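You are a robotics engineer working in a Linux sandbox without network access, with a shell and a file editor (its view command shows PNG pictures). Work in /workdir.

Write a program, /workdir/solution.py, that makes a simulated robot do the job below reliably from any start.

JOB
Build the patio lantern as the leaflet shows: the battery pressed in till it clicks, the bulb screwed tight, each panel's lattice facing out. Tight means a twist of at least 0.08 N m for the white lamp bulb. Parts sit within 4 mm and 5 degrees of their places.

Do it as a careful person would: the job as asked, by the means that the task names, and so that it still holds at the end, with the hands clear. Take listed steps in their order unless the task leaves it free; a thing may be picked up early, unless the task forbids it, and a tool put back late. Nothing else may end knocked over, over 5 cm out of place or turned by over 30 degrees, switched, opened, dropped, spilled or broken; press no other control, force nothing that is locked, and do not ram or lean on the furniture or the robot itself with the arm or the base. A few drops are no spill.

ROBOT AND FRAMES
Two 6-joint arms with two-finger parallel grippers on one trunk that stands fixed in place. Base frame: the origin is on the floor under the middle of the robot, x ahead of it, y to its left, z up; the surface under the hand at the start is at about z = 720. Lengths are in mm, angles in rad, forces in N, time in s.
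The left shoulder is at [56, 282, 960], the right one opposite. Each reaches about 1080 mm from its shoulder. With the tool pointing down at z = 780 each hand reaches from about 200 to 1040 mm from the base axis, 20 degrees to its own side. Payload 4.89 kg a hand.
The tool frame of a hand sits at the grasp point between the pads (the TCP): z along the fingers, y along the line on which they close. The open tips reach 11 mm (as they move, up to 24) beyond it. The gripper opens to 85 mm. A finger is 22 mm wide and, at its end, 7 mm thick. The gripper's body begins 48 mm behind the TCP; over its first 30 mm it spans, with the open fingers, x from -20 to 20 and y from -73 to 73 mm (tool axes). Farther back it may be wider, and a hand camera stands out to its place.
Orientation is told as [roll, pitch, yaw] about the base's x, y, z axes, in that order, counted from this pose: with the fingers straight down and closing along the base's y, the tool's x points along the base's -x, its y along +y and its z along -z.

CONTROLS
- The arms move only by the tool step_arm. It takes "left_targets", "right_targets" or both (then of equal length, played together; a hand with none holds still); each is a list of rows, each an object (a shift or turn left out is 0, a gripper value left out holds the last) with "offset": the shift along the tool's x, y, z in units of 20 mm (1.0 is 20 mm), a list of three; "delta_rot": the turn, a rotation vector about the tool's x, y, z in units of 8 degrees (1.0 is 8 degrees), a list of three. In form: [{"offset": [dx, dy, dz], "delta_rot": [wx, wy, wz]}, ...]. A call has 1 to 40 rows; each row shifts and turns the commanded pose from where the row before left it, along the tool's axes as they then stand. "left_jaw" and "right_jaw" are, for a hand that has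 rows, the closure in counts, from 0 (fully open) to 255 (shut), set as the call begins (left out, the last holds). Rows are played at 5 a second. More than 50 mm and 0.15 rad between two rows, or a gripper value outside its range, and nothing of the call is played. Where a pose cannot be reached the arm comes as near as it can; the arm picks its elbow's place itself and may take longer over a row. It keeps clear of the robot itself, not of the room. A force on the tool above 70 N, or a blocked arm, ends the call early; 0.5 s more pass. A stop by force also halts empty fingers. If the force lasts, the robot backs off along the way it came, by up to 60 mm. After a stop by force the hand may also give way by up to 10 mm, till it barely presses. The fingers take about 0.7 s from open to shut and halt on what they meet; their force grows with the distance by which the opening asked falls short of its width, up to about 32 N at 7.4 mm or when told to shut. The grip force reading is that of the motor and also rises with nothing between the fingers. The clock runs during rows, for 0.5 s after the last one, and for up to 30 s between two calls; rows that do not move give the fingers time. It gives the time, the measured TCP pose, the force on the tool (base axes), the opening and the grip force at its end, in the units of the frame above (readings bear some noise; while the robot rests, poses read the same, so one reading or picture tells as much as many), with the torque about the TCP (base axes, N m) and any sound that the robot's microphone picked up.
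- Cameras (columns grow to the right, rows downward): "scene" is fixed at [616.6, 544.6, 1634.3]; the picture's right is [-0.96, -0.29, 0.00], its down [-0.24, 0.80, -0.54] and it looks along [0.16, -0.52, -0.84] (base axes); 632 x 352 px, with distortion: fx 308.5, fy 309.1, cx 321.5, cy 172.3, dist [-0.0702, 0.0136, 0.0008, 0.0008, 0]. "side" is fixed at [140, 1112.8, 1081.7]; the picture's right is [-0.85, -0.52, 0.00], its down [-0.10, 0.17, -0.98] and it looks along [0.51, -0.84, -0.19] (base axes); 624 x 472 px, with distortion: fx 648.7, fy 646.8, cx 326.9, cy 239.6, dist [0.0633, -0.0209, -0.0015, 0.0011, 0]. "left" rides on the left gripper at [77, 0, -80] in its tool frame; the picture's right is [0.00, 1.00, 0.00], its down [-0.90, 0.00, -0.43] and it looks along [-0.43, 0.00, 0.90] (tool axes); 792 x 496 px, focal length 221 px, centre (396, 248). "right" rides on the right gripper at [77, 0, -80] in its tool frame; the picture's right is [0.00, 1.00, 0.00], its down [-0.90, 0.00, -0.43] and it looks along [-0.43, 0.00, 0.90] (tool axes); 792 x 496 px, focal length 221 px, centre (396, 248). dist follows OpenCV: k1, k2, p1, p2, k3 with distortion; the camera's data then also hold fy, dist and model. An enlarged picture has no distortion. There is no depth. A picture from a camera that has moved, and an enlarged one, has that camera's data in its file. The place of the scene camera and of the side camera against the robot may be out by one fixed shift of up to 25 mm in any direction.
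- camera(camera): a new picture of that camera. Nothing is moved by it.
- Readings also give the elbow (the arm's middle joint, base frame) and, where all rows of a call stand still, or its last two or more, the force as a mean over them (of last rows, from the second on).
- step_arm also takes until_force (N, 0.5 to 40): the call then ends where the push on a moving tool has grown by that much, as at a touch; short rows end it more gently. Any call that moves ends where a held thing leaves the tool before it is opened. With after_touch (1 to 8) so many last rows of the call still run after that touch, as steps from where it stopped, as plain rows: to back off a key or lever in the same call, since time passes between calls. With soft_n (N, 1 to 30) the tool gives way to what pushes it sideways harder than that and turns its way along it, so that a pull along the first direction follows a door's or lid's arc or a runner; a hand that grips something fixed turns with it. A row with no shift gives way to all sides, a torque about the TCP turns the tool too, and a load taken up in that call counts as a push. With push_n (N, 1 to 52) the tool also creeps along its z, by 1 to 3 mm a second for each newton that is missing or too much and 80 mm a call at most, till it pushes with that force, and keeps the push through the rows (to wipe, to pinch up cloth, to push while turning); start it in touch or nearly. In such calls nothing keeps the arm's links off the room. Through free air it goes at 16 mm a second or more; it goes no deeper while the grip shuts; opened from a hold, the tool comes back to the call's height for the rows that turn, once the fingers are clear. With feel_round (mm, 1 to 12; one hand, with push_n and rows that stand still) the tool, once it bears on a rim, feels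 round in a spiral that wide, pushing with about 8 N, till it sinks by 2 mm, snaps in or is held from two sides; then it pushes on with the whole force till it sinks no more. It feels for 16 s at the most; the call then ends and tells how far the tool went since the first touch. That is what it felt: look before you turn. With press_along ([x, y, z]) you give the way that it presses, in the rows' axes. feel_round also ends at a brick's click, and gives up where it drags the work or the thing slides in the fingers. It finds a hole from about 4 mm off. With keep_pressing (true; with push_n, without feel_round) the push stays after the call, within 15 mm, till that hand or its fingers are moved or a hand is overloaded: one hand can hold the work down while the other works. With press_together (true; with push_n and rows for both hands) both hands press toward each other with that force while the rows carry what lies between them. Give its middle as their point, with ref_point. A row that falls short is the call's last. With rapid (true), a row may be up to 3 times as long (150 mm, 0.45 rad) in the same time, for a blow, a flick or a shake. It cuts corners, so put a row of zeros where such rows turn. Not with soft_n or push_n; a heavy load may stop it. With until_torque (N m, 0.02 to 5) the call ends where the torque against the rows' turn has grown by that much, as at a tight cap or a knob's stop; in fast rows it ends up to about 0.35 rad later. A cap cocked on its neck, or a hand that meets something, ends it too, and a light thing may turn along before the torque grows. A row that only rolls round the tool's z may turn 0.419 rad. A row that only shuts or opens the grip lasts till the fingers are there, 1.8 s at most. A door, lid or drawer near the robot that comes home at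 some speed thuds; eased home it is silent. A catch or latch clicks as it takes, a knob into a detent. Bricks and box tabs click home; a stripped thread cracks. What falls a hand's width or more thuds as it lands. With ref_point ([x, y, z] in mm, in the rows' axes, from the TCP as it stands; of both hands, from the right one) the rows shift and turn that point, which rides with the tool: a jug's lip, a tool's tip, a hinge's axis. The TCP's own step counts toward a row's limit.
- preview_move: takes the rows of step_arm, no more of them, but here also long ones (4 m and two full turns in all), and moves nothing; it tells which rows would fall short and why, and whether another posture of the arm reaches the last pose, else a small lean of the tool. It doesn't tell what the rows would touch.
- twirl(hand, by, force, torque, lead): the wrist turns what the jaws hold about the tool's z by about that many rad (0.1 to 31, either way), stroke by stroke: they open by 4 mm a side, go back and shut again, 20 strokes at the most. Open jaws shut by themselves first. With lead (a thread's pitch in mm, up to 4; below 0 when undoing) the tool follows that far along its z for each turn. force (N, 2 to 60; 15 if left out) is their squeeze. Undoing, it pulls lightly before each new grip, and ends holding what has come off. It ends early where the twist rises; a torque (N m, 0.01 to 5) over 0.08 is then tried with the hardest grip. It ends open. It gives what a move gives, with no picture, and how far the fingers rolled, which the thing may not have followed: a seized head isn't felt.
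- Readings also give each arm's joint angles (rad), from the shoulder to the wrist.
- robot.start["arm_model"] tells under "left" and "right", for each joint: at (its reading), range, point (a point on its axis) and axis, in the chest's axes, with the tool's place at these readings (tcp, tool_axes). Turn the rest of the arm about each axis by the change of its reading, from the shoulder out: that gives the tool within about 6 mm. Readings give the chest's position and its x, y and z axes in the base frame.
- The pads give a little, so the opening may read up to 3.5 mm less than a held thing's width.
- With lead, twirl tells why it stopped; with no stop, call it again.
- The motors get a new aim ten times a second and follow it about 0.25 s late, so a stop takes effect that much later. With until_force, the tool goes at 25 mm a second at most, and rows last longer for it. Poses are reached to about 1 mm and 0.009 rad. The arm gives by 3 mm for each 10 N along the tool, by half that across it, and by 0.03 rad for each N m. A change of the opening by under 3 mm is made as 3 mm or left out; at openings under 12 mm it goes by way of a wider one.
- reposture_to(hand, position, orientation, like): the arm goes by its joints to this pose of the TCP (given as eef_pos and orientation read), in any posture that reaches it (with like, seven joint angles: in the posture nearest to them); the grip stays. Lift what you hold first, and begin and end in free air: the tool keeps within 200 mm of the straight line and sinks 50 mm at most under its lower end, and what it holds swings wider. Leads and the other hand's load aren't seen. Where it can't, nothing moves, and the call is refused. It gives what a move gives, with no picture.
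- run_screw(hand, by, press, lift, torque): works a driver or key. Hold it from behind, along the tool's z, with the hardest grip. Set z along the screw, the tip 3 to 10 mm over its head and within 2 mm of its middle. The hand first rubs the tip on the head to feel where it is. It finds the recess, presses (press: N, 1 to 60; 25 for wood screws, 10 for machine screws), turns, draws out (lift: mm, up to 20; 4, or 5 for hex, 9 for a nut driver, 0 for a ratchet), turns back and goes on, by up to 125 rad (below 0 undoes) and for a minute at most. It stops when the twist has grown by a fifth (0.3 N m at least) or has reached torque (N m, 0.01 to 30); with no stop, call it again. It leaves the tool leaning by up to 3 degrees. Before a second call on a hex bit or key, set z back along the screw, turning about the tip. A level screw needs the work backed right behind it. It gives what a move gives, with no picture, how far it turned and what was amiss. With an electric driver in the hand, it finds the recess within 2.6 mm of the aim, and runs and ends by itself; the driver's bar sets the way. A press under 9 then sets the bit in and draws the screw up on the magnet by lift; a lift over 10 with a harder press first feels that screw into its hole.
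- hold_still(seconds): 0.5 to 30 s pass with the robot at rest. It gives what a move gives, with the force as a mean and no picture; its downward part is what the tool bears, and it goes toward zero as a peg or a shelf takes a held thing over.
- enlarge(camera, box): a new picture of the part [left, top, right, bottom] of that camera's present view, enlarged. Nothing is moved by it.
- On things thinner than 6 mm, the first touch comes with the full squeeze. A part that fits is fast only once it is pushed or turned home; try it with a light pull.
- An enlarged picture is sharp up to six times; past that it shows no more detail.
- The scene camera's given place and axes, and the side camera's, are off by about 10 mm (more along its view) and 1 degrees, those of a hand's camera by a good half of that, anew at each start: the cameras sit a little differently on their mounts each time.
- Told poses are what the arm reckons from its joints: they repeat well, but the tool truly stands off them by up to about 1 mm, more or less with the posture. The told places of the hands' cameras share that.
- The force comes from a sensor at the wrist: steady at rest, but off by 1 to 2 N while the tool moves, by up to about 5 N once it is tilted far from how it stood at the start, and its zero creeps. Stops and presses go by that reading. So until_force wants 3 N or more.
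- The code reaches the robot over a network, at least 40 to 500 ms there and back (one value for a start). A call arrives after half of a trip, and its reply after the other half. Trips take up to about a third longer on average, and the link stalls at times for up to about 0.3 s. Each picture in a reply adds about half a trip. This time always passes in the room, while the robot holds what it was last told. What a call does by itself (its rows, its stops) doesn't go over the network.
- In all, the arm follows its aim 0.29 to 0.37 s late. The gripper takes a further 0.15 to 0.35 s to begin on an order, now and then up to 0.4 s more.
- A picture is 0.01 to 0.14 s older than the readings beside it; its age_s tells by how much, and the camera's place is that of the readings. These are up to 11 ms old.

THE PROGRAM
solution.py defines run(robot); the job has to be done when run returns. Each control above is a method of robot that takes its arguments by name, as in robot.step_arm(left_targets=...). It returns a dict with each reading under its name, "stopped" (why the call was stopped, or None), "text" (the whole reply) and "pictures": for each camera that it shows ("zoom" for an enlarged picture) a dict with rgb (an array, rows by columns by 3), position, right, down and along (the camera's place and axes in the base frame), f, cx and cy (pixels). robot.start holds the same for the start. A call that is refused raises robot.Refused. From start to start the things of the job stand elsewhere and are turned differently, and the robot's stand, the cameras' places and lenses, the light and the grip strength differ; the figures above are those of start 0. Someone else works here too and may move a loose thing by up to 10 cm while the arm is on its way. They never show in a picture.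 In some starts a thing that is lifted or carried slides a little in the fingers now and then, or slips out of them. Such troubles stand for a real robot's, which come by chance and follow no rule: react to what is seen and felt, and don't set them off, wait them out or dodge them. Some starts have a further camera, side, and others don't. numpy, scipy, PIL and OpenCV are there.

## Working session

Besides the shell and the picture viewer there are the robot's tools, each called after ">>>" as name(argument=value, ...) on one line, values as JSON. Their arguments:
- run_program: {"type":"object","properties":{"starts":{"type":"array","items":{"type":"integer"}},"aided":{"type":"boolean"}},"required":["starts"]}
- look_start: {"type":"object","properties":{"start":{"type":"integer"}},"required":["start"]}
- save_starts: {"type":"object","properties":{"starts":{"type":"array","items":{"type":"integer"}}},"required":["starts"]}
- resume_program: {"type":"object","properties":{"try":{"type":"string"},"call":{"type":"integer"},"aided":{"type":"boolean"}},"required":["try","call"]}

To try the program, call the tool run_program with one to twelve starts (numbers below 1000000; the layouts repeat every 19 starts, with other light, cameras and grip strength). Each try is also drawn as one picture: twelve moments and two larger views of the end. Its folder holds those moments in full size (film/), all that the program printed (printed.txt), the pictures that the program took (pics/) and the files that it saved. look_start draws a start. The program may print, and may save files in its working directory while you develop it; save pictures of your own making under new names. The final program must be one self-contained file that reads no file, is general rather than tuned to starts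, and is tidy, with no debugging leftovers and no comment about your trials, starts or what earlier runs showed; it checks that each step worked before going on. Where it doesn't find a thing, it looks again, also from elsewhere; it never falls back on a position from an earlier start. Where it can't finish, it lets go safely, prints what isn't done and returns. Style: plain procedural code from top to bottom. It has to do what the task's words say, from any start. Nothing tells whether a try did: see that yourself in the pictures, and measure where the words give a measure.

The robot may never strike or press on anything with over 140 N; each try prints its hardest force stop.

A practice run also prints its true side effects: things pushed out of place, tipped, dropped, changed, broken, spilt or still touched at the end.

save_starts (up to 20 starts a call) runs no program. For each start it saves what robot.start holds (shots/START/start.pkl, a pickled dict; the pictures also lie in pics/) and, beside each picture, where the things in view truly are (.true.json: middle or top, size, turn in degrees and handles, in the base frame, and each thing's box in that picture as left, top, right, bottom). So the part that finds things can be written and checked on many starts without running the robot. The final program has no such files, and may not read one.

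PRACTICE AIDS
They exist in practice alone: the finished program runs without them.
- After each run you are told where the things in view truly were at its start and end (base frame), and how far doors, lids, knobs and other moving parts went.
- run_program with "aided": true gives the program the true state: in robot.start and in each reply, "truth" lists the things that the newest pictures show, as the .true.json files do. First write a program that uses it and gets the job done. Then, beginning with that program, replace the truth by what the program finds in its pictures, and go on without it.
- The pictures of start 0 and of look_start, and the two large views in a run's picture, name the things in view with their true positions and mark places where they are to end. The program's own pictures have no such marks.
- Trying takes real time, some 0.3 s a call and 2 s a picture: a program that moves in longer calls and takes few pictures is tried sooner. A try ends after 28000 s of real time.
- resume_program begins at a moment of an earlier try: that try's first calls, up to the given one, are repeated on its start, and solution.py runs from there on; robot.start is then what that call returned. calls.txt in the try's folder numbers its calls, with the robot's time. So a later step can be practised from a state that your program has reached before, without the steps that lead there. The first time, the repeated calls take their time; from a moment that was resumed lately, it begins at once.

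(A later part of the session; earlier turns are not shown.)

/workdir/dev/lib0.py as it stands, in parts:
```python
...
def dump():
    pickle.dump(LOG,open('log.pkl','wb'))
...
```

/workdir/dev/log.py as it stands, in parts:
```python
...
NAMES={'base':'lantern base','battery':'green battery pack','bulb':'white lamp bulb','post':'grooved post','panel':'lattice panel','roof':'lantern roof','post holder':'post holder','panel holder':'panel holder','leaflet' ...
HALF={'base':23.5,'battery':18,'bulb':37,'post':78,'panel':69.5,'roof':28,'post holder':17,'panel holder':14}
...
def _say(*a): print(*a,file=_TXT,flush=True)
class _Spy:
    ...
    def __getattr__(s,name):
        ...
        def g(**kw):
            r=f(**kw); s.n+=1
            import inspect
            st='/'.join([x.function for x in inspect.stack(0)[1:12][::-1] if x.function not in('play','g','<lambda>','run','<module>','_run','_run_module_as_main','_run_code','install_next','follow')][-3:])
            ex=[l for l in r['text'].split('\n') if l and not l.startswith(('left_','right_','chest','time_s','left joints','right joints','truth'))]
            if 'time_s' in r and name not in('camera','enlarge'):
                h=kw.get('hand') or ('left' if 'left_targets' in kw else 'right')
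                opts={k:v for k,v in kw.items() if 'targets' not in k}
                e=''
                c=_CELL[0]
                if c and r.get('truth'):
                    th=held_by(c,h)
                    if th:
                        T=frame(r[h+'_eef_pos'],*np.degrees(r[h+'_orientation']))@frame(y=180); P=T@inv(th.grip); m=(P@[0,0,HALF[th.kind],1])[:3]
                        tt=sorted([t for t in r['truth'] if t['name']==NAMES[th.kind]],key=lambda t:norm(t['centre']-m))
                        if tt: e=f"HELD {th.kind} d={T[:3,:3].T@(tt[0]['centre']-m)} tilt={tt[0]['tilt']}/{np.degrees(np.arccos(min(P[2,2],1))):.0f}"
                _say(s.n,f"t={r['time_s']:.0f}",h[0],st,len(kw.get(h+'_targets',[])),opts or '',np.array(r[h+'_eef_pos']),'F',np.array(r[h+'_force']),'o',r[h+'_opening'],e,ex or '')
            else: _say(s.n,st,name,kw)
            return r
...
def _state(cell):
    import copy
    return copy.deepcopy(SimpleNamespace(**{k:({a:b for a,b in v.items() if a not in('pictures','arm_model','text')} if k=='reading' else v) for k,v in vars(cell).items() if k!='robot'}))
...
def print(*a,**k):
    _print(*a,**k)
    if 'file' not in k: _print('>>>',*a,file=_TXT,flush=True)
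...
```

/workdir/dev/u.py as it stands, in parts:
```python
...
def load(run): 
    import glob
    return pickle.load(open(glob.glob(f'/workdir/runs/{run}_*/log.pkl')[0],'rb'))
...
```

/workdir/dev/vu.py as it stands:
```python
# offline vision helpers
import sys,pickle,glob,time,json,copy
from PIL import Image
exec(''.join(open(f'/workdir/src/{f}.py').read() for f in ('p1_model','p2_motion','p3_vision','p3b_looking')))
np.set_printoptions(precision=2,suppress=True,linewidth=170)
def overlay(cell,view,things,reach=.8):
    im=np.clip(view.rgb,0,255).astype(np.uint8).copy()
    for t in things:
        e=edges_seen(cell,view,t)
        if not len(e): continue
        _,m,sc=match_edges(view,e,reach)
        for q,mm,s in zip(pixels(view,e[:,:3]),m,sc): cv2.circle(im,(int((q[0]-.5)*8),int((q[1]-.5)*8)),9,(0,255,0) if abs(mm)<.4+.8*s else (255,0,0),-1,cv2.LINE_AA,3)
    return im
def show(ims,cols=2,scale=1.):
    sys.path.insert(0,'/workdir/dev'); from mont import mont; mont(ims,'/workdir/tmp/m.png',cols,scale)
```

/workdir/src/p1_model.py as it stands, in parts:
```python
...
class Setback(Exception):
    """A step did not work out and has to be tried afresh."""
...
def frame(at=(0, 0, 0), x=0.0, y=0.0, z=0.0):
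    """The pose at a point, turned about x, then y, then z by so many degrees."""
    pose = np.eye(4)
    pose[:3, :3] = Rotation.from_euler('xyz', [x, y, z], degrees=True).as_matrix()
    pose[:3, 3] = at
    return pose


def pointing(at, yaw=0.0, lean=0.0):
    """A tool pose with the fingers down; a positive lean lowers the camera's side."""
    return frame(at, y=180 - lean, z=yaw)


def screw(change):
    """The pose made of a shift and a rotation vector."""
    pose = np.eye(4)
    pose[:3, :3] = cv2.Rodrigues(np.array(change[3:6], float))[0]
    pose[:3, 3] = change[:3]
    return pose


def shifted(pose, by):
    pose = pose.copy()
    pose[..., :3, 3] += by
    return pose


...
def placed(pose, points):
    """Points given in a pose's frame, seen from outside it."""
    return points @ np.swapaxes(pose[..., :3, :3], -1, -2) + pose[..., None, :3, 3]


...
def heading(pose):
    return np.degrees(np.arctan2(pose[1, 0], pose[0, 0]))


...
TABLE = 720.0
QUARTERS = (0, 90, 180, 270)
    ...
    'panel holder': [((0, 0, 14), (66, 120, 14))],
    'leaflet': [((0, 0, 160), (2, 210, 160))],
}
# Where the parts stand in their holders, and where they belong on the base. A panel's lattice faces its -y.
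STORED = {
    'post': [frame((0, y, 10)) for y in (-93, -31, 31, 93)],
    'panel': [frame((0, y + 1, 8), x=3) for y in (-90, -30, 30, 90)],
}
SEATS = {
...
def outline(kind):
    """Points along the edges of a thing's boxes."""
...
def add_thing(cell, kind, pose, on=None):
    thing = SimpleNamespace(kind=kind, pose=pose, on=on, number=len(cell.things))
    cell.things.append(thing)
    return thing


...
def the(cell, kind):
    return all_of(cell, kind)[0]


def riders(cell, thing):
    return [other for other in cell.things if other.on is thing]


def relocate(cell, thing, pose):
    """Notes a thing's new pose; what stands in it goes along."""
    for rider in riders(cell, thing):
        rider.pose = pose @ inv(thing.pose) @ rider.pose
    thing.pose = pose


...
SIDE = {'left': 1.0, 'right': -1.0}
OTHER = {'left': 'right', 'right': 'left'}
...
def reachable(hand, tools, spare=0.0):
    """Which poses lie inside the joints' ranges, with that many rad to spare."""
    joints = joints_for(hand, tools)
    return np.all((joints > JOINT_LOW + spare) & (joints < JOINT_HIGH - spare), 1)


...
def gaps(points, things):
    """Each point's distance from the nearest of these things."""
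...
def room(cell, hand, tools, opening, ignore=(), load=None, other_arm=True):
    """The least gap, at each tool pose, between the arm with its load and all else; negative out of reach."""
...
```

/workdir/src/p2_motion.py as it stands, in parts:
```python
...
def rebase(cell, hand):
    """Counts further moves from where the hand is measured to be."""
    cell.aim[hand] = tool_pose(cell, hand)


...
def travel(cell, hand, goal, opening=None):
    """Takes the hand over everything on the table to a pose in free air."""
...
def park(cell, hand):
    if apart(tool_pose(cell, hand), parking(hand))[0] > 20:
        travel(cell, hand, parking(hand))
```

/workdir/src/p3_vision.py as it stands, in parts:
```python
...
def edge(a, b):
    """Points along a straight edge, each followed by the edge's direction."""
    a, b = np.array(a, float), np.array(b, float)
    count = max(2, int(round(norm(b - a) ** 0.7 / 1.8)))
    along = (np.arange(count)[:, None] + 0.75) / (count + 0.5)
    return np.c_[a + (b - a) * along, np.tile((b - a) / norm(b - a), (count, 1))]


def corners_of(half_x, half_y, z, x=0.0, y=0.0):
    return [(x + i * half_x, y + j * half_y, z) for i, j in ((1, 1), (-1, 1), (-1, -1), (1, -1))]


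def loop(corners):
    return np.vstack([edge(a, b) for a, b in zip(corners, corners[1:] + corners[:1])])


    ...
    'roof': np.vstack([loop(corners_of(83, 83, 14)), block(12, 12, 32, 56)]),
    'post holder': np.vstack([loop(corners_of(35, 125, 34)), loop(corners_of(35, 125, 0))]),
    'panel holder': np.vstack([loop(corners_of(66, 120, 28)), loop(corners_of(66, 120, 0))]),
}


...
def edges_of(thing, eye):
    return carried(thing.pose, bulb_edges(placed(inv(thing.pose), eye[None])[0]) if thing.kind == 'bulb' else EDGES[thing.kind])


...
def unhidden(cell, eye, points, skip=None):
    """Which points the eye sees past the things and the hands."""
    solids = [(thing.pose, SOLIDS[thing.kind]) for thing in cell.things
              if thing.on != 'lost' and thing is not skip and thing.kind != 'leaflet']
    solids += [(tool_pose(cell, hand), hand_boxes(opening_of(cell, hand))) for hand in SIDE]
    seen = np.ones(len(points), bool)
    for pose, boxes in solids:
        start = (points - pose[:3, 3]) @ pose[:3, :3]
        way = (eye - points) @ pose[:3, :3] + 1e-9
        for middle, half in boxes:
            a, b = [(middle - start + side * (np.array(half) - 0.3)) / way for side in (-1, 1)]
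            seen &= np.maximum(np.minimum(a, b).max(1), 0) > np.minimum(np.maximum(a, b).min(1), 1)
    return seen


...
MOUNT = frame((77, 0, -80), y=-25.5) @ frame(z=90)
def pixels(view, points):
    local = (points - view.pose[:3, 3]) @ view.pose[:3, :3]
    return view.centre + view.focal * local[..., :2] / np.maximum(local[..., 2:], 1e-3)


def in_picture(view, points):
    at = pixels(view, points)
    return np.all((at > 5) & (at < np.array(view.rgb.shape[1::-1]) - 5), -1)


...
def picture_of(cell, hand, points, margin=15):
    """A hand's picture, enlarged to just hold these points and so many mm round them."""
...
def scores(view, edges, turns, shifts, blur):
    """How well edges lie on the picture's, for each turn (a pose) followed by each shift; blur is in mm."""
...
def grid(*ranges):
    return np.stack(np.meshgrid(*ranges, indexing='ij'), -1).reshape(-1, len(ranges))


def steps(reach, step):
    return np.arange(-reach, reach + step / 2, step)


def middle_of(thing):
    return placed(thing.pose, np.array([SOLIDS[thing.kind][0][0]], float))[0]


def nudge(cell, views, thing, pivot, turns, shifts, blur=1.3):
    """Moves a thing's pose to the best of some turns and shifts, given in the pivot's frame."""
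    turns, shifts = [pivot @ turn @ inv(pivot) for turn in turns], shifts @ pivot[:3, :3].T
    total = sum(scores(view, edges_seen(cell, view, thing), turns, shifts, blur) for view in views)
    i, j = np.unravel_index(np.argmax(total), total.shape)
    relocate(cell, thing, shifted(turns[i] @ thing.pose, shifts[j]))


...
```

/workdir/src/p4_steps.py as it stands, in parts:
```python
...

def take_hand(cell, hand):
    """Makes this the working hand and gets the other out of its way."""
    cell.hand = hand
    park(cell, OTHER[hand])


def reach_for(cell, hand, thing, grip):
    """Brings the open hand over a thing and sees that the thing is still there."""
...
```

View /workdir/tmp/m.png

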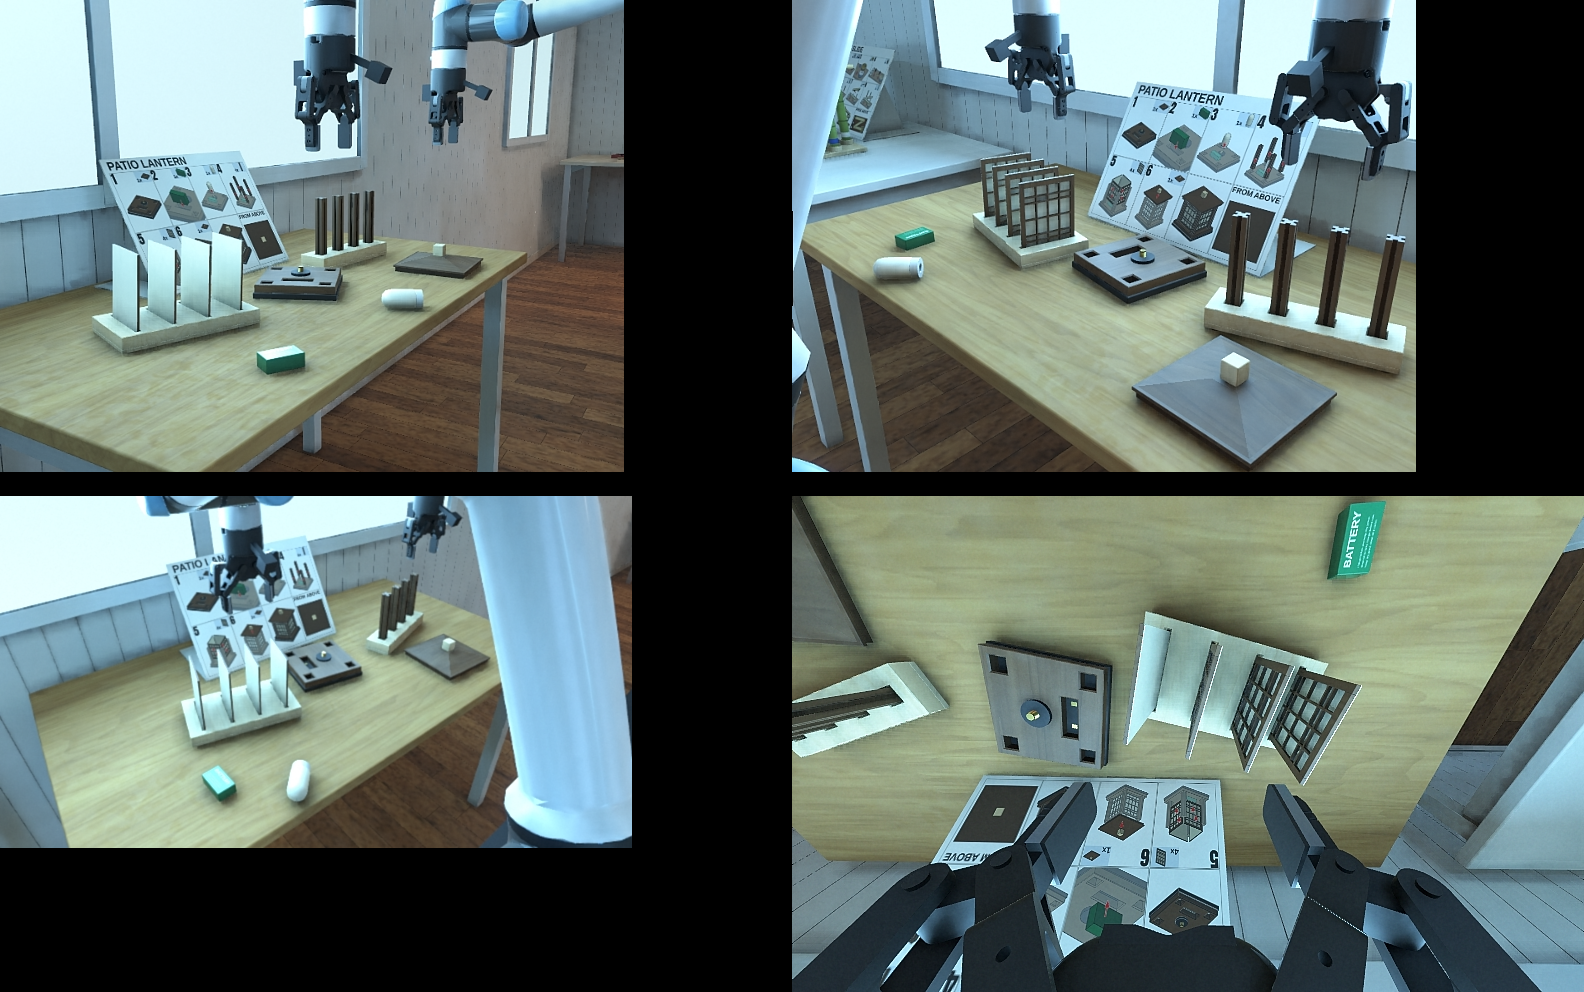

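```bash
cd /workdir && python3 - <<'E'
p='/workdir/src/p1_model.py'; s=open(p).read()
s=s.replace("""'leaflet': [((0, 0, 160), (2, 210, 160))],""","""'leaflet': [((2, 0, 161), (2, 210, 161))],""")
s=s.replace("""STORED = {
    'post': [frame((0, y, 10)) for y in (-93, -31, 31, 93)],
    'panel': [frame((0, y + 1, 8), x=3) for y in (-90, -30, 30, 90)],
}""","""STORED = {
    'post': [frame((0, y, 10)) for y in (-93, -31, 31, 93)],
    'panel': [frame((0, y + 1, 8), x=3) for y in (-90, -30, 30, 90)],
}""")
open(p,'w').write(s)
p='/workdir/src/p3_vision.py'; s=open(p).read()
s=s.replace("""    'panel holder': np.vstack([loop(corners_of(66, 120, 28)), loop(corners_of(66, 120, 0))]),
""","""    'panel holder': np.vstack([loop(corners_of(66, 120, 28)), loop(corners_of(66, 120, 0))]),
    'leaflet': loop([(0, 210, 0), (0, -210, 0), (0, -210, 322), (0, 210, 322)]),
""")
s=s.replace("""              if thing.on != 'lost' and thing is not skip and thing.kind != 'leaflet']""","""              if thing.on != 'lost' and thing is not skip]""")
open(p,'w').write(s)
E
cat > src/p3b_looking.py <<'E'

# ---------------------------------------------------------------- finding things

# The ways a thing can rest on the table, each with the turn about the vertical that leaves it looking alike.
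RESTING = {
    'base': [(frame(), 90)],
    'roof': [(frame(), 90)],
    'leaflet': [(frame(y=35), 360)],
    'post holder': [(frame(), 180)],
    'panel holder': [(frame(), 180)],
    'battery': [(frame((0, 18, 11), x=90), 180), (frame(), 180), (frame((-18, 0, 30), y=90), 180)],
    'bulb': [(frame((0, 37, 18), x=90), 180), (frame(), 5)],
    'post': [(frame((0, 78, 10), x=90), 180), (frame(), 90)],
    'panel': [(frame((0, 69.5, 2.15), x=90), 180)],
}
# Place, yaw and lean from which the left hand looks over the table; the right one's are mirrored.
LOOKOUTS = [((620, 200, 1230), 0, 8), ((800, 190, 1080), 0, -20), ((760, 420, 1120), -75, 5), ((520, 220, 1080), 0, 10)]
FAIR = 0.6


def colours_at(view, points):
    column, row = np.clip(pixels(view, points), 0, np.array(view.rgb.shape[1::-1]) - 1).astype(int).T
    return view.rgb[row, column]


def tints(view, points):
    """How much redder, brighter and bluer than the table the picture is at these points."""
    spots = grid(np.arange(560, 900, 15.0), np.arange(-500, 500, 15.0), [TABLE])
    table = np.median(colours_at(view, spots[in_picture(view, spots)]), 0)
    red, green, blue = np.log((colours_at(view, points) + 8) / (table + 8)).T
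    return red - green, green, blue - green


def table_seen(view):
    """The points of the largest patch of the table's colour in a view."""
    xs, ys = np.arange(330, 1300, 10.0), np.arange(-800, 800, 10.0)
    spots = grid(xs, ys, [TABLE])
    redder, brighter, bluer = tints(view, spots)
    wooden = in_picture(view, spots) & (abs(redder) < 0.1) & (brighter > -0.6) & (bluer < 0.1)
    wooden = cv2.morphologyEx(wooden.reshape(len(xs), -1).astype(np.uint8), cv2.MORPH_OPEN, np.ones((3, 3)))
    _, labels, sizes, _ = cv2.connectedComponentsWithStats(wooden)
    return spots[labels.ravel() == 1 + np.argmax(sizes[1:, cv2.CC_STAT_AREA]), :2]


def inside_table(cell, points):
    """How far each point lies inside the table's edge."""
    return np.array([cv2.pointPolygonTest(cell.table, (float(x), float(y)), True) for x, y in points[:, :2]])


def likely_spots(cell, view, thing, height):
    """Free places on the table where the colour at that height could be the thing's."""
    step = 4.0 if thing.kind in ('battery', 'bulb', 'post') else 8.0
    (x0, y0), (x1, y1) = cell.table.min(0), cell.table.max(0)
    spots = grid(np.arange(x0, x1, step), np.arange(y0, y1, step), [TABLE + height])
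    spots = spots[in_picture(view, spots)]
    redder, brighter, bluer = tints(view, spots)
    spots = spots[{'battery': redder < -0.15, 'bulb': (brighter > 0) & (bluer > 0.04), 'post': brighter < -0.25}.get(
        thing.kind, np.ones(len(spots), bool))]
    spots = spots[gaps(spots, [other for other in cell.things if other.on != 'lost']) > 8] - (0, 0, height)
    return spots[inside_table(cell, spots) > 0]


def candidates(cell, view, thing):
    """The poses on the table in which a thing's edges best suit a view, each after its merit."""
    found = []
    for attitude, period in RESTING[thing.kind]:
        relocate(cell, thing, attitude)
        edges = np.vstack([edges_of(part, np.array([0, 0, 2000.0])) for part in [thing] + riders(cell, thing)])
        edges = edges[(edges[:, 2] > 1) | (thing.kind == 'leaflet')]
        spots = likely_spots(cell, view, thing, 0 if thing.kind == 'leaflet' else middle_of(thing)[2])
        turns = [frame(z=yaw) for yaw in (steps(15, 2.5) if thing.kind == 'leaflet' else range(0, period, 5))]
        if len(spots):
            merits = scores(view, edges, turns, spots, 3) / len(edges)
            for _ in range(6):
                i, j = np.unravel_index(np.argmax(merits), merits.shape)
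                found.append((merits[i, j], shifted(turns[i] @ attitude, spots[j])))
                merits[:, norm(spots - spots[j], axis=1) < 20] = -1
    return sorted(found, key=lambda entry: -entry[0])[:6]


def close_up(cell, hand, things, margin=15):
    parts = things + [rider for thing in things for rider in riders(cell, thing)]
    return picture_of(cell, hand, np.vstack([placed(part.pose, outline(part.kind)) for part in parts]), margin)


def fit_resting(cell, view, thing, reach):
    """Fits a thing that rests within so many mm of its noted pose, and tells how well."""
    turns = [frame(z=yaw) for yaw in steps(6, 1.5)]
    nudge(cell, [view], thing, frame(middle_of(thing)), turns, grid(steps(reach, 1.5), steps(reach, 1.5), [0]))
    doubt = (3, 3, 0.3, 0.05, 0.05, 3) if view.hand in cell.calibrated else (8, 8, 8, 1.5, 1.5, 3)
    return refine(cell, [view], [(thing, frame(middle_of(thing)), doubt)])[0]


def turned_round(thing, angle):
    """A thing's pose turned about the vertical through its middle."""
    return frame(middle_of(thing), z=angle) @ frame(-middle_of(thing)) @ thing.pose


def best_of(cell, view, thing, poses, reach):
    """Fits a thing from each of these poses, keeps the best fit and tells how good it is."""
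    fits = []
    for pose in poses:
        relocate(cell, thing, pose)
        fits.append((fit_resting(cell, view, thing, reach), thing.pose))
    merit, pose = max(fits, key=lambda fit: fit[0])
    relocate(cell, thing, pose)
    return merit


def right_way_round(cell, view, thing):
    turns = {'base': QUARTERS, 'bulb': (0, 180), 'panel holder': (0, 180)}.get(thing.kind, (0,))
    return best_of(cell, view, thing, [turned_round(thing, turn) for turn in turns], 9)


def search(cell, views, thing):
    """Looks for a lost thing all over the table; returns the close-up that bears it out, or None."""
    found = [(view, *entry) for view in views for entry in candidates(cell, view, thing)]
    thing.on, ranked = None, []
    for view, merit, pose in found:
        relocate(cell, thing, pose)
        ranked.append((merit + right_way_round(cell, view, thing), view.hand, thing.pose))
    for _, hand, pose in sorted(ranked, key=lambda entry: -entry[0])[:2]:
        relocate(cell, thing, pose)
        view = close_up(cell, hand, [thing], 20)
        if right_way_round(cell, view, thing) > FAIR:
            return view
    lose(cell, thing)
    return None


def lose(cell, thing):
    thing.on = 'lost'
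    relocate(cell, thing, frame())


def overview(cell, lookout):
    """Each hand's picture of its side of the table from a lookout."""
    (x, y, z), yaw, lean = lookout
    views = []
    for hand, side in SIDE.items():
        travel(cell, hand, pointing((x, y * side, z), yaw * side, lean))
    for hand, side in SIDE.items():
        if cell.table is None or len(views) == 1 and first:
            pass
        views.append(picture_of(cell, hand, grid((450, 1000), (-180 * side, 560 * side), (TABLE, TABLE + 160))))
    return views
E
python3 - <<'E'
p='/workdir/src/p3b_looking.py'; s=open(p).read()
i=s.index('def overview(')
s=s[:i]+'''def man_lookout(cell, lookout):
    (x, y, z), yaw, lean = lookout
    for hand, side in SIDE.items():
        travel(cell, hand, pointing((x, y * side, z), yaw * side, lean))


def find(cell, things, hands=tuple(SIDE)):
    """Looks over the table from one lookout after the other till all these things are found."""
    for lookout in LOOKOUTS:
        man_lookout(cell, lookout)
        views = [picture_of(cell, hand, grid((480, 1000), np.array([-180, 560]) * SIDE[hand], (TABLE, TABLE + 160)))
                 for hand in hands]
        for thing in things:
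            if thing.on == 'lost':
                search(cell, views, thing)
        missing = [thing.kind for thing in things if thing.on == 'lost']
        if not missing:
            return
    raise Setback(f'the {" and the ".join(missing)} cannot be seen anywhere')


def vantage(cell, hand, point, yaw, lean, height):
    """The pose of that turn and height from which a hand best sees a point, or None."""
    camera = pointing((0, 0, height), yaw, lean) @ MOUNT
    sight = camera[:3, :3] @ (0, -0.25, 1)
    ideal = pointing(point - camera[:3, 3] - sight * (point[2] - camera[2, 3]) / sight[2] + (0, 0, height), yaw, lean)
    shifts = np.array(sorted(grid(steps(160, 20), steps(160, 20), [0]), key=norm))
    tools = shifted(np.tile(ideal, (len(shifts), 1, 1)), shifts)
    fine = reachable(hand, tools, 0.15) & (room(cell, hand, tools, 85) > 30)
    return tools[np.argmax(fine)] if fine.any() else None


def solve_mount(sightings, base_pose):
    """The camera's mounting error and the base's pose that explain some sightings, and the worst miss in mm.

    A sighting is the camera's told pose and the base's pose as seen from the camera.
    """
    points = np.array(corners_of(78, 78, 30))
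    start = frame((*base_pose[:2, 3], TABLE), z=heading(base_pose))
    doubt = np.r_[5, 5, 5, np.radians([0.7] * 3), 30, 30, 0.3, np.radians([0.02, 0.02, 5])]

    def misses(unknown):
        error, pose = screw(unknown[:6] * doubt[:6]), start @ screw(unknown[6:] * doubt[6:])
        seen = np.array([placed(sighting, points) for _, sighting in sightings])
        expected = np.array([placed(inv(told @ error) @ pose, points) for told, _ in sightings])
        return expected[..., :2] / expected[..., 2:] * seen[..., 2:] - seen[..., :2]

    def residuals(unknown):
        shifts = misses(unknown).mean(1, keepdims=True)
        return np.r_[((misses(unknown) - shifts) / 0.12).ravel(), (shifts / 0.5).ravel(), unknown]

    unknown = least_squares(residuals, np.zeros(12)).x
    return screw(unknown[:6] * doubt[:6]), start @ screw(unknown[6:] * doubt[6:]), abs(misses(unknown)).max()


def calibrate(cell, hand):
    """Works out how a hand's camera really sits, by looking at the base from all round."""
    base, sightings = the(cell, 'base'), []
    lose(cell, base)
    find(cell, [base], [hand])
    take_hand(cell, hand)
    for yaw, lean, height in ((0, 20, 1100), (-65, 0, 960), (-130, 10, 990), (0, -10, 960), (65, 10, 960), (130, -10, 1020)):
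        tool = vantage(cell, hand, middle_of(base), yaw * SIDE[hand], lean, height)
        if tool is None:
            continue
        travel(cell, hand, tool)
        view, before = close_up(cell, hand, [base], 25), base.pose
        if fit_resting(cell, view, base, 18) < FAIR:
            base.pose = before
            continue
        sightings.append((view.pose @ inv(cell.mount_error[hand]), inv(view.pose) @ base.pose))
        error, base.pose, worst = solve_mount(sightings, base.pose)
        if worst > 2.5:
            raise Setback('the base did not keep still')
        cell.mount_error[hand] = error
    if len(sightings) < 4:
        raise Setback(f'the {hand} camera did not get a good look at the base')
    cell.calibrated.add(hand)


def survey(cell):
    """Finds the table and everything on it."""
    if cell.table is None:
        man_lookout(cell, LOOKOUTS[0])
        views = [view_from(cell, hand, cell.robot.camera(camera=hand)['pictures'][hand]) for hand in SIDE]
        cell.table = cv2.convexHull(np.vstack([table_seen(view) for view in views]).astype(np.float32))[:, 0]
    for hand in SIDE:
        if hand not in cell.calibrated:
            calibrate(cell, hand)
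    find(cell, [thing for thing in cell.things if thing.on == 'lost'])
'''
open(p,'w').write(s)
p='/workdir/src/p4_steps.py'; s=open(p).read()
s=s.replace('''def take_hand(cell, hand):
    """Makes this the working hand and gets the other out of its way."""
    cell.hand = hand
    park(cell, OTHER[hand])


''','')
open(p,'w').write(s)
open('/workdir/src/p2_motion.py','a').write('''

def take_hand(cell, hand):
    """Makes this the working hand and gets the other out of its way."""
    cell.hand = hand
    park(cell, OTHER[hand])
''')
E
cat > dev/t_survey.py <<'E'

def run(robot):
    cell = SimpleNamespace(robot=robot, reading=robot.start, things=[], reserved=[], hand=None, aim={}, table=None,
                           calibrated=set(), mount_error={hand: np.eye(4) for hand in SIDE})
    for hand in SIDE:
        rebase(cell, hand)
    for kind in ('base', 'leaflet', 'panel holder', 'post holder', 'roof', 'battery', 'bulb'):
        add_thing(cell, kind, frame(), 'lost')
    for kind, slots in STORED.items():
        for slot in slots:
            add_thing(cell, kind, slot, the(cell, kind + ' holder'))
    for _ in range(3):
        try:
            survey(cell); break
        except Setback as e: print('SETBACK', e)
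    report(cell)
    for h in SIDE: park(cell,h)
    for h in SIDE:
        for k in ('panel holder','base'): close_up(cell,h,[the(cell,k)])
E
cat >> dev/log.py <<'E'

# perception logging: every picture with the state before it
_TRUTH={}; _SHOTS=[]
def _keep(r):
    for t in r.get('truth',[]):
        _TRUTH.setdefault(t['name'],[]); L=_TRUTH[t['name']]
        if t['name'] in ('grooved post','lattice panel'): L[:]=[x for x in L if norm(np.subtract(x['centre'],t['centre']))>12][-8:]+[t]
        else: L[:]=[t]
def _err(thing):
    L=_TRUTH.get(NAMES[thing.kind])
    if not L: return 'no truth'
    m=(thing.pose@[0,0,HALF.get(thing.kind,0),1])[:3]
    t=min(L,key=lambda t:norm(t['centre']-m)); c=np.array(t['centre'],float)
    if thing.kind=='leaflet': m=m+96*thing.pose[:3,0]*[1,1,0]/norm(thing.pose[:2,0])+[0,0,133]
    if t['tilt']>60: e=(np.degrees(np.arctan2(thing.pose[1,2],thing.pose[0,2]))-t['yaw']-(-90 if thing.kind=='battery' else 90)+180)%360-180
    else:
        per={'base':360,'panel':360,'bulb':1e-9,'battery':180}.get(thing.kind,90); e=(heading(thing.pose)-t['yaw']+per/2)%per-per/2
    return f"d={m-c} yaw={e:.1f} tilt={np.degrees(np.arccos(min(thing.pose[2,2],1))):.1f}/{t['tilt']}"
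def report(cell):
    for h in SIDE: print(h,'mount',cell.mount_error[h][:3,3],np.round(np.degrees(Rotation.from_matrix(cell.mount_error[h][:3,:3]).as_rotvec()),2).tolist())
    for t in cell.things:
        if t.on is None or t.on=='lost': print(' ',t.kind,t.on or _err(t))
        else: _say(' ',t.kind,_err(t))
if 'view_from' in globals():
    _view_from=view_from
    def view_from(cell,hand,picture):
        v=_view_from(cell,hand,picture); v.n=cell.robot.n
        pickle.dump((_state(cell),hand,picture,dict(_TRUTH)),open(f'v{v.n:04d}.pkl','wb'))
        return v
    _refine=refine
    def refine(cell,views,movers):
        r=_refine(cell,views,movers)
        import inspect
        if 'search' not in [x.function for x in inspect.stack(0)[1:8]]:
            for m,a in zip(movers,r): _say('      fit',[v.n for v in views],m[0].kind,f'{a:.2f}',_err(m[0]))
        return r
    _rwr=right_way_round
    def right_way_round(cell,view,thing):
        a=_rwr(cell,view,thing); _say('      cand',view.n,thing.kind,f'{a:.2f}',_err(thing)); return a
    _sm=solve_mount
    def solve_mount(*a):
        r=_sm(*a); _say('      mount',r[0][:3,3],np.round(np.degrees(Rotation.from_matrix(r[0][:3,:3]).as_rotvec()),2).tolist(),f'worst {r[2]:.2f}'); return r
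E
python3 - <<'E'
p='/workdir/dev/log.py'; s=open(p).read()
s=s.replace("r=f(**kw); s.n+=1","r=f(**kw); s.n+=1; _keep(r)")
open(p,'w').write(s)
E
cat src/p1_model.py src/p2_motion.py src/p3_vision.py src/p3b_looking.py dev/t_survey.py dev/log.py > solution.py; python3 -c "import ast;ast.parse(open('solution.py').read())"
```

```text
(no output)
```

>>> run_program(starts=[0,5], aided=true)

```text
start 0: the program ran to its end; ended at 141 s after 57 calls; force stops 0; side effects: none; picture: runs/013_start0/film.png
truly, at the start (base frame, mm): lantern base middle [859.0, 39.0, 743.0], turned -154.0 degrees; grooved post middle [924.0, -146.0, 808.0], turned -98.0 degrees; grooved post middle [915.0, -208.0, 808.0], turned -98.0 degrees; grooved post middle [906.0, -269.0, 808.0], turned -98.0 degrees; grooved post middle [897.0, -330.0, 808.0], turned -98.0 degrees; lattice panel middle [929.0, 429.0, 797.0], turned -21.0 degrees; lattice panel middle [908.0, 373.0, 797.0], turned -21.0 degrees; lattice panel middle [886.0, 316.0, 797.0], turned -21.0 degrees; lattice panel middle [865.0, 260.0, 797.0], turned -21.0 degrees; lantern roof middle [689.0, -293.0, 748.0], turned 5.0 degrees; green battery pack middle [652.0, 397.0, 731.0], turned 61.0 degrees; white lamp bulb middle [627.0, 47.0, 738.0], turned -59.0 degrees; post holder middle [910.0, -238.0, 737.0], turned -8.0 degrees; panel holder middle [898.0, 348.0, 734.0], turned -21.0 degrees
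truly, at the end (base frame, mm): lantern base middle [859.0, 39.0, 743.0], turned -154.0 degrees; grooved post middle [924.0, -146.0, 808.0], turned -98.0 degrees; grooved post middle [915.0, -208.0, 808.0], turned -98.0 degrees; grooved post middle [906.0, -269.0, 808.0], turned -98.0 degrees; grooved post middle [897.0, -330.0, 808.0], turned -98.0 degrees; lattice panel middle [929.0, 429.0, 797.0], turned -21.0 degrees; lattice panel middle [908.0, 373.0, 797.0], turned -21.0 degrees; lattice panel middle [886.0, 316.0, 797.0], turned -21.0 degrees; lattice panel middle [865.0, 260.0, 797.0], turned -21.0 degrees; lantern roof middle [689.0, -293.0, 748.0], turned 5.0 degrees; green battery pack middle [652.0, 397.0, 731.0], turned 61.0 degrees; white lamp bulb middle [627.0, 47.0, 738.0], turned -59.0 degrees
left mount [-4.8 -2.2  6. ] [-0.12, -0.43, -0.3]
right mount [-3.6  0.1  1.9] [-0.32, -0.32, -0.58]
  base d=[0.5 0.5 0.4] yaw=0.2 tilt=0.0/0
  leaflet d=[ 3.6  1.9 -0. ] yaw=-0.2 tilt=35.0/0
  panel holder d=[-1.6 -2.3 -0.2] yaw=0.5 tilt=0.0/0
  post holder d=[-0.5 -0.8  0.1] yaw=0.1 tilt=0.0/0
  roof d=[ 0.6 -2.8  0. ] yaw=-0.3 tilt=0.0/0
  battery d=[-0.2  0.8 -0. ] yaw=0.7 tilt=90.0/90
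  bulb d=[-0.7 -1.8  0. ] yaw=2.6 tilt=90.0/90

start 5: the program ran to its end; ended at 171 s after 68 calls; force stops 0; side effects: none; picture: runs/013_start5/film.png
truly, at the start (base frame, mm): lantern base middle [679.0, -66.0, 743.0], turned -81.0 degrees; grooved post middle [893.0, -254.0, 808.0], turned -79.0 degrees; grooved post middle [905.0, -314.0, 808.0], turned -79.0 degrees; grooved post middle [917.0, -375.0, 808.0], turned -79.0 degrees; grooved post middle [929.0, -436.0, 808.0], turned -79.0 degrees; lattice panel middle [695.0, 296.0, 797.0], turned 23.0 degrees; lattice panel middle [719.0, 240.0, 797.0], turned 23.0 degrees; lattice panel middle [742.0, 185.0, 797.0], turned 23.0 degrees; lattice panel middle [765.0, 130.0, 797.0], turned 23.0 degrees; lantern roof middle [712.0, -454.0, 748.0], turned 81.0 degrees; green battery pack middle [935.0, 193.0, 731.0], turned 35.0 degrees; white lamp bulb middle [890.0, -135.0, 738.0], turned -132.0 degrees; panel holder middle [729.0, 216.0, 734.0], turned 23.0 degrees; post holder middle [911.0, -345.0, 737.0], turned 11.0 degrees
truly, at the end (base frame, mm): lantern base middle [679.0, -66.0, 743.0], turned -81.0 degrees; grooved post middle [893.0, -254.0, 808.0], turned -79.0 degrees; grooved post middle [905.0, -314.0, 808.0], turned -79.0 degrees; grooved post middle [917.0, -375.0, 808.0], turned -79.0 degrees; grooved post middle [929.0, -436.0, 808.0], turned -79.0 degrees; lattice panel middle [695.0, 296.0, 797.0], turned 23.0 degrees; lattice panel middle [719.0, 240.0, 797.0], turned 23.0 degrees; lattice panel middle [742.0, 185.0, 797.0], turned 23.0 degrees; lattice panel middle [765.0, 130.0, 797.0], turned 23.0 degrees; lantern roof middle [712.0, -454.0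, 748.0], turned 81.0 degrees; green battery pack middle [935.0, 193.0, 731.0], turned 35.0 degrees; white lamp bulb middle [890.0, -135.0, 738.0], turned -132.0 degrees
SETBACK the left hand was stopped on its way
left mount [-2.5 -5.1  1.8] [-0.12, 0.28, -0.2]
right mount [-3.5 -5.9 -8. ] [0.33, 0.44, 0.01]
  base d=[ 0.3 -0.1  0.3] yaw=-0.1 tilt=0.0/0
  leaflet d=[ 3.  -3.4  0. ] yaw=-0.9 tilt=35.0/0
  panel holder d=[ 2.3 -2.3 -0.1] yaw=-0.1 tilt=0.0/0
  post holder d=[ 1.7 -1.5  0. ] yaw=0.1 tilt=0.0/0
  roof d=[ 1.5 -0.1 -0. ] yaw=-0.1 tilt=0.0/0
  battery d=[-0.7  1.5  0. ] yaw=0.7 tilt=90.0/90
  bulb d=[-0.4  0.5  0. ] yaw=1.9 tilt=90.0/90
```

```bash
cd /workdir && grep -v cand runs/013_start5/trace.txt | cut -c1-260 | head -70; grep -E "mount|fit" runs/013_start0/trace.txt | cut -c1-160
```

```text
1 t=2 l survey/man_lookout/travel 7  [ 620.   200.4 1230.3] F [ 0.  -0.7 -0.5] o 85.1  
2 t=5 r survey/man_lookout/travel 9  [ 619.5 -200.3 1230.1] F [ 0.  -0.1 -0.1] o 85.1  
3 survey camera {'camera': 'left'}
4 survey camera {'camera': 'right'}
5 t=8 l find/man_lookout/travel 2  [ 620.   200.3 1230.2] F [-0.3 -0.7 -0.3] o 85.1  
6 t=9 r find/man_lookout/travel 2  [ 619.6 -200.3 1230.1] F [-0.2  0.3  0.4] o 85.1  
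7 calibrate/find/picture_of enlarge {'camera': 'left', 'box': [124, 12, 653, 344]}
8 search/close_up/picture_of enlarge {'camera': 'left', 'box': [207, 121, 361, 217]}
9 t=15 r take_hand/park/travel 14  [ 469.8 -539.8 1080.5] F [-0.4 -0.1 -0.1] o 85.1  
10 t=18 l survey/calibrate/travel 10  [ 526.   -66.3 1099.8] F [-0.4 -0.9  0.1] o 85.1  
11 calibrate/close_up/picture_of enlarge {'camera': 'left', 'box': [304, 132, 475, 238]}
      fit [11] base 0.99 d=[ 3.3 -1.   5.2] yaw=-0.5 tilt=0.2/0
      mount [-0.  -3.7  3.6] [-0.13, 0.1, 0.11] worst 0.04
12 t=24 l survey/calibrate/travel 23  [688.4 -77.6 959.3] F [ 0.3 -0.2  0. ] o 85.1  
13 calibrate/close_up/picture_of enlarge {'camera': 'left', 'box': [246, 83, 554, 277]}
      fit [13] base 0.97 d=[ 4.2 -2.5  0.2] yaw=-0.5 tilt=0.4/0
      mount [-1.  -4.6  2.7] [-0.06, 0.1, 0.11] worst 0.55
14 t=30 l survey/calibrate/travel 22  [707.  -37.  989.6] F [0.5 0.  0.2] o 85.1  
15 calibrate/close_up/picture_of enlarge {'camera': 'left', 'box': [251, 86, 545, 270]}
      fit [15] base 0.95 d=[ 1.8 -2.7 -0.1] yaw=-0.5 tilt=0.5/0
      mount [-2.1 -5.2  1.9] [-0.1, 0.21, -0.25] worst 0.54
16 t=40 l survey/calibrate/travel 40  [733.9 -67.9 959.6] F [0.6 0.6 0. ] o 85.1  
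17 calibrate/close_up/picture_of enlarge {'camera': 'left', 'box': [249, 97, 535, 277]}
      fit [17] base 0.98 d=[ 0.8 -1.3 -0.1] yaw=-0.1 tilt=0.4/0
      mount [-2.5 -5.1  1.7] [-0.09, 0.35, -0.4] worst 0.86
18 t=46 l survey/calibrate/travel 23  [668.1 -92.3 959.6] F [-0.1  0.3 -0.5] o 85.1  
19 calibrate/close_up/picture_of enlarge {'camera': 'left', 'box': [230, 71, 558, 276]}
      fit [19] base 0.95 d=[ 1.2 -1.2  1.2] yaw=0.0 tilt=0.4/0
      mount [-2.8 -5.2  1.9] [-0.11, 0.33, -0.25] worst 0.86
20 t=50 l survey/calibrate/travel 14  [ 647.   -28.1 1020.1] F [-0.2 -0.7 -0.5] o 85.1  
21 calibrate/close_up/picture_of enlarge {'camera': 'left', 'box': [266, 105, 530, 270]}
      fit [21] base 0.99 d=[ 2.3 -1.9  0.2] yaw=-0.1 tilt=0.3/0
      mount [-2.5 -5.1  1.8] [-0.12, 0.28, -0.2] worst 0.81
22 t=60 l find/man_lookout/travel 40  [ 627.3  183.3 1215.7] F [-0.1 -0.4 -0.5] o 85.1  
23 t=62 l find/man_lookout/travel 4  [ 618.8  199.3 1229.9] F [-0.2 -0.4 -0.1] o 85.1  
24 t=66 r find/man_lookout/travel 14  [ 620.3 -199.7 1230.5] F [ 0.7 -0.4 -0.1] o 85.1  
25 calibrate/find/picture_of enlarge {'camera': 'right', 'box': [135, 9, 668, 343]}
26 search/close_up/picture_of enlarge {'camera': 'right', 'box': [372, 125, 521, 218]}
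27 t=72 l take_hand/park/travel 14  [ 468.8  539.1 1080.4] F [ 0.  -1.4  0.4] o 85.1  
28 t=74 l travel/settle/glide 2  [ 469.8  539.4 1080.4] F [ 0.  -1.5  0.3] o 85.1  
29 t=76 r survey/calibrate/travel 7  [ 530.7  -67.5 1100.5] F [ 0.8 -0.7  1.1] o 85.1  
30 calibrate/close_up/picture_of enlarge {'camera': 'right', 'box': [307, 132, 474, 237]}
      fit [30] base 0.94 d=[12.8 -0.   0.2] yaw=-0.3 tilt=0.4/0
      mount [-0.   1.3 -1.2] [0.34, 0.16, 0.17] worst 0.02
31 t=82 r survey/calibrate/travel 22  [695.6 -53.  959.7] F [ 0.  -0.1  0. ] o 85.1  
32 calibrate/close_up/picture_of enlarge {'camera': 'right', 'box': [227, 73, 560, 281]}
      fit [32] base 0.90 d=[ 2.4  9.1 -2.1] yaw=-0.3 tilt=0.7/0
      mount [-6.5 -5.5 -7.3] [0.22, 0.91, -0.48] worst 0.26
33 t=88 r survey/calibrate/travel 22  [705.9 -97.6 989.9] F [-0.3  0.1 -0.7] o 85.1  
34 calibrate/close_up/picture_of enlarge {'camera': 'right', 'box': [262, 98, 537, 269]}
      fit [34] base 0.86 d=[ 0.2  1.2 -0. ] yaw=0.6 tilt=0.2/0
      mount [-4.8 -6.2 -8.2] [0.24, 0.67, -0.14] worst 0.65
35 t=97 r survey/calibrate/travel 40  [732.6 -66.7 960.1] F [-0.2  0.   0.2] o 85.1  
36 calibrate/close_up/picture_of enlarge {'camera': 'right', 'box': [254, 104, 531, 277]}
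      fit [36] base 0.97 d=[ 0.1 -0.5 -0.3] yaw=0.1 tilt=0.3/0
      mount [-3.8 -6.2 -8.4] [0.26, 0.42, 0.14] worst 0.72
37 t=103 r survey/calibrate/travel 22  [666.9 -41.9 961. ] F [ 1.2 -0.4 -0.7] o 85.1  
38 calibrate/close_up/picture_of enlarge {'camera': 'right', 'box': [263, 95, 545, 272]}
      fit [38] base 0.91 d=[ 0.4 -0.1  1.6] yaw=-0.1 tilt=0.3/0
      mount [-3.5 -6.  -8. ] [0.28, 0.45, -0.01] worst 0.91
39 t=108 r survey/calibrate/travel 14  [ 645.7 -106.9 1020.4] F [ 0.2  0.1 -0.4] o 85.1  
40 calibrate/close_up/picture_of enlarge {'camera': 'right', 'box': [266, 108, 528, 272]}
      fit [40] base 0.97 d=[ 0.2 -0.3 -0.3] yaw=-0.1 tilt=0.3/0
      mount [-3.5 -5.9 -8. ] [0.33, 0.44, 0.01] worst 0.77
41 t=112 l find/man_lookout/travel 14  [ 620.2  199.7 1230.1] F [ 0.2 -0.3 -0.1] o 85.1  
42 t=121 r find/man_lookout/travel 40  [ 619.3 -200.4 1231.2] F [ 0.   0.1 -0.5] o 85.1  
43 t=122 r find/man_lookout/travel 1  [ 619.4 -200.3 1231. ] F [-0.4 -0.1  0.1] o 85.1  
44 survey/find/picture_of enlarge {'camera': 'left', 'box': [120, 11, 654, 346]}
45 survey/find/picture_of enlarge {'camera': 'right', 'box': [143, 24, 656, 345]}
46 search/close_up/picture_of enlarge {'camera': 'right', 'box': [331, 266, 527, 389]}
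      fit [11] base 0.98 d=[-3.9  8.1  5.2] yaw=0.3 tilt=0.5/0
      mount [ 0.1 -3.7  3.6] [-0.12, -0.33, -0.35] worst 0.05
      fit [13] base 0.96 d=[3.4 4.4 1.8] yaw=0.3 tilt=0.3/0
      mount [-5.7 -2.1  5.8] [-0.14, -0.12, -0.52] worst 0.27
      fit [15] base 0.96 d=[-0.1 -0.4  1. ] yaw=0.6 tilt=0.3/0
      mount [-5.3 -1.9  6. ] [-0.12, -0.2, -0.56] worst 0.70
      fit [17] base 0.98 d=[-0.1  0.9  0.4] yaw=0.6 tilt=0.3/0
      mount [-4.8 -2.3  5.8] [-0.17, -0.37, -0.33] worst 0.78
      fit [19] base 0.97 d=[-0.6 -0.1  1. ] yaw=0.3 tilt=0.3/0
      mount [-4.8 -2.3  6. ] [-0.15, -0.42, -0.3] worst 0.67
      fit [21] base 0.95 d=[-0.7 -0.3  0.2] yaw=0.3 tilt=0.1/0
      mount [-4.8 -2.2  6. ] [-0.12, -0.43, -0.3] worst 0.60
      fit [28] base 0.99 d=[-3.7  8.  -0. ] yaw=0.0 tilt=0.9/0
      mount [ 0.2 -0.8  0.7] [-0.35, -0.54, -0.56] worst 0.02
      fit [30] base 1.00 d=[-2.6  0.9  1.4] yaw=0.0 tilt=0.2/0
      mount [-3.   0.   1.8] [-0.33, -0.36, -0.69] worst 0.31
      fit [32] base 0.97 d=[0.1 0.7 1. ] yaw=0.2 tilt=0.3/0
      mount [-3.6  0.3  2.2] [-0.29, -0.32, -0.66] worst 0.70
      fit [34] base 1.00 d=[ 0.6  0.7 -0. ] yaw=0.2 tilt=0.1/0
      mount [-3.6 -0.   2.1] [-0.33, -0.33, -0.67] worst 0.73
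      fit [36] base 1.00 d=[0.2 0.5 0.1] yaw=0.2 tilt=0.2/0
      mount [-3.5  0.   2. ] [-0.31, -0.36, -0.53] worst 0.71
      fit [38] base 0.96 d=[0.4 0.9 0.5] yaw=0.1 tilt=0.3/0
      mount [-3.6  0.1  1.9] [-0.32, -0.32, -0.58] worst 0.72
>>> left mount [-4.8 -2.2  6. ] [-0.12, -0.43, -0.3]
>>> right mount [-3.6  0.1  1.9] [-0.32, -0.32, -0.58]
```

```bash
cd /workdir && grep -v cand runs/013_start5/trace.txt | cut -c1-420 | sed -n 71,100p; grep cand runs/013_start5/trace.txt | cut -c1-120 | head -0
cat >> dev/vu.py <<'E'
NAMES={'base':'lantern base','battery':'green battery pack','bulb':'white lamp bulb','post':'grooved post','panel':'lattice panel','roof':'lantern roof','post holder':'post holder','panel holder':'panel holder','leaflet':'leaflet'}
def shot(run,n):
    c,h,p,T=pickle.load(open(glob.glob(f'/workdir/runs/{run}')[0]+f'/v{n:04d}.pkl','rb')); v=view_from(c,h,p); v.n=n; v.truth=T
    return c,v
E
cat > tmp/t5.py <<'E'
exec(open('/workdir/dev/vu.py').read())
ims=[]
for run,n in (('013_start5',13),('013_start5',34),('013_start0',17),('013_start0',36)):
    c,v=shot(run,n); b=the(c,'base'); print(fit_resting(c,v,b,18)); ims.append(overlay(c,v,[b]))
show(ims)
E
python3 tmp/t5.py
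```

```text
47 search/close_up/picture_of enlarge {'camera': 'left', 'box': [291, 308, 472, 422]}
48 search/close_up/picture_of enlarge {'camera': 'left', 'box': [307, 140, 492, 256]}
49 search/close_up/picture_of enlarge {'camera': 'left', 'box': [127, 219, 268, 307]}
50 search/close_up/picture_of enlarge {'camera': 'right', 'box': [225, 142, 364, 229]}
51 search/close_up/picture_of enlarge {'camera': 'right', 'box': [452, 216, 584, 298]}
52 search/close_up/picture_of enlarge {'camera': 'right', 'box': [351, 206, 483, 289]}
53 t=150 l find/man_lookout/travel 10  [ 746.2  206.5 1115.5] F [0.6 0.9 0.4] o 85.1  
54 t=151 l find/man_lookout/travel 4  [ 770.3  199.5 1088. ] F [ 0.6  1.4 -0.1] o 85.1  ['left hand out of reach, approached as far as the arm can: row 2 (row 2: joint 3 at its end (1 is at the shoulder); short by 32.0 mm and 0.0 rad)']
>>> SETBACK the left hand was stopped on its way
55 t=153 l find/man_lookout/travel 2  [ 743.6  207.1 1124.2] F [ 1.4  1.4 -0.4] o 85.1  
56 t=156 l find/man_lookout/travel 10  [ 619.2  198.9 1229.8] F [0.1 0.  0. ] o 85.1  
57 t=157 r find/man_lookout/travel 2  [ 619.3 -200.1 1231. ] F [0.3 0.7 0.4] o 85.1  
58 survey/find/picture_of enlarge {'camera': 'left', 'box': [121, 10, 656, 345]}
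59 survey/find/picture_of enlarge {'camera': 'right', 'box': [143, 24, 656, 345]}
60 search/close_up/picture_of enlarge {'camera': 'right', 'box': [331, 266, 527, 389]}
61 search/close_up/picture_of enlarge {'camera': 'left', 'box': [183, 260, 390, 389]}
>>> left mount [-2.5 -5.1  1.8] [-0.12, 0.28, -0.2]
>>> right mount [-3.5 -5.9 -8. ] [0.33, 0.44, 0.01]
>>>   base d=[ 0.3 -0.1  0.3] yaw=-0.1 tilt=0.0/0
>>>   leaflet d=[ 3.  -3.4  0. ] yaw=-0.9 tilt=35.0/0
>>>   panel holder d=[ 2.3 -2.3 -0.1] yaw=-0.1 tilt=0.0/0
>>>   post holder d=[ 1.7 -1.5  0. ] yaw=0.1 tilt=0.0/0
>>>   roof d=[ 1.5 -0.1 -0. ] yaw=-0.1 tilt=0.0/0
>>>   battery d=[-0.7  1.5  0. ] yaw=0.7 tilt=90.0/90
>>>   bulb d=[-0.4  0.5  0. ] yaw=1.9 tilt=90.0/90
  post d=[ 1.6 -1.7  0.1] yaw=0.1 tilt=0.0/0
  post d=[ 1.6 -1.9  0. ] yaw=0.1 tilt=0.0/0
  post d=[ 1.7 -2.1  0. ] yaw=0.1 tilt=0.0/0
  post d=[ 1.7 -1.2  0. ] yaw=0.1 tilt=0.0/0
  panel d=[ 2.2 -1.6  0.3] yaw=-0.1 tilt=3.0/3
0.9663461538461539
0.8557692307692307
0.9807692307692307
1.0
```

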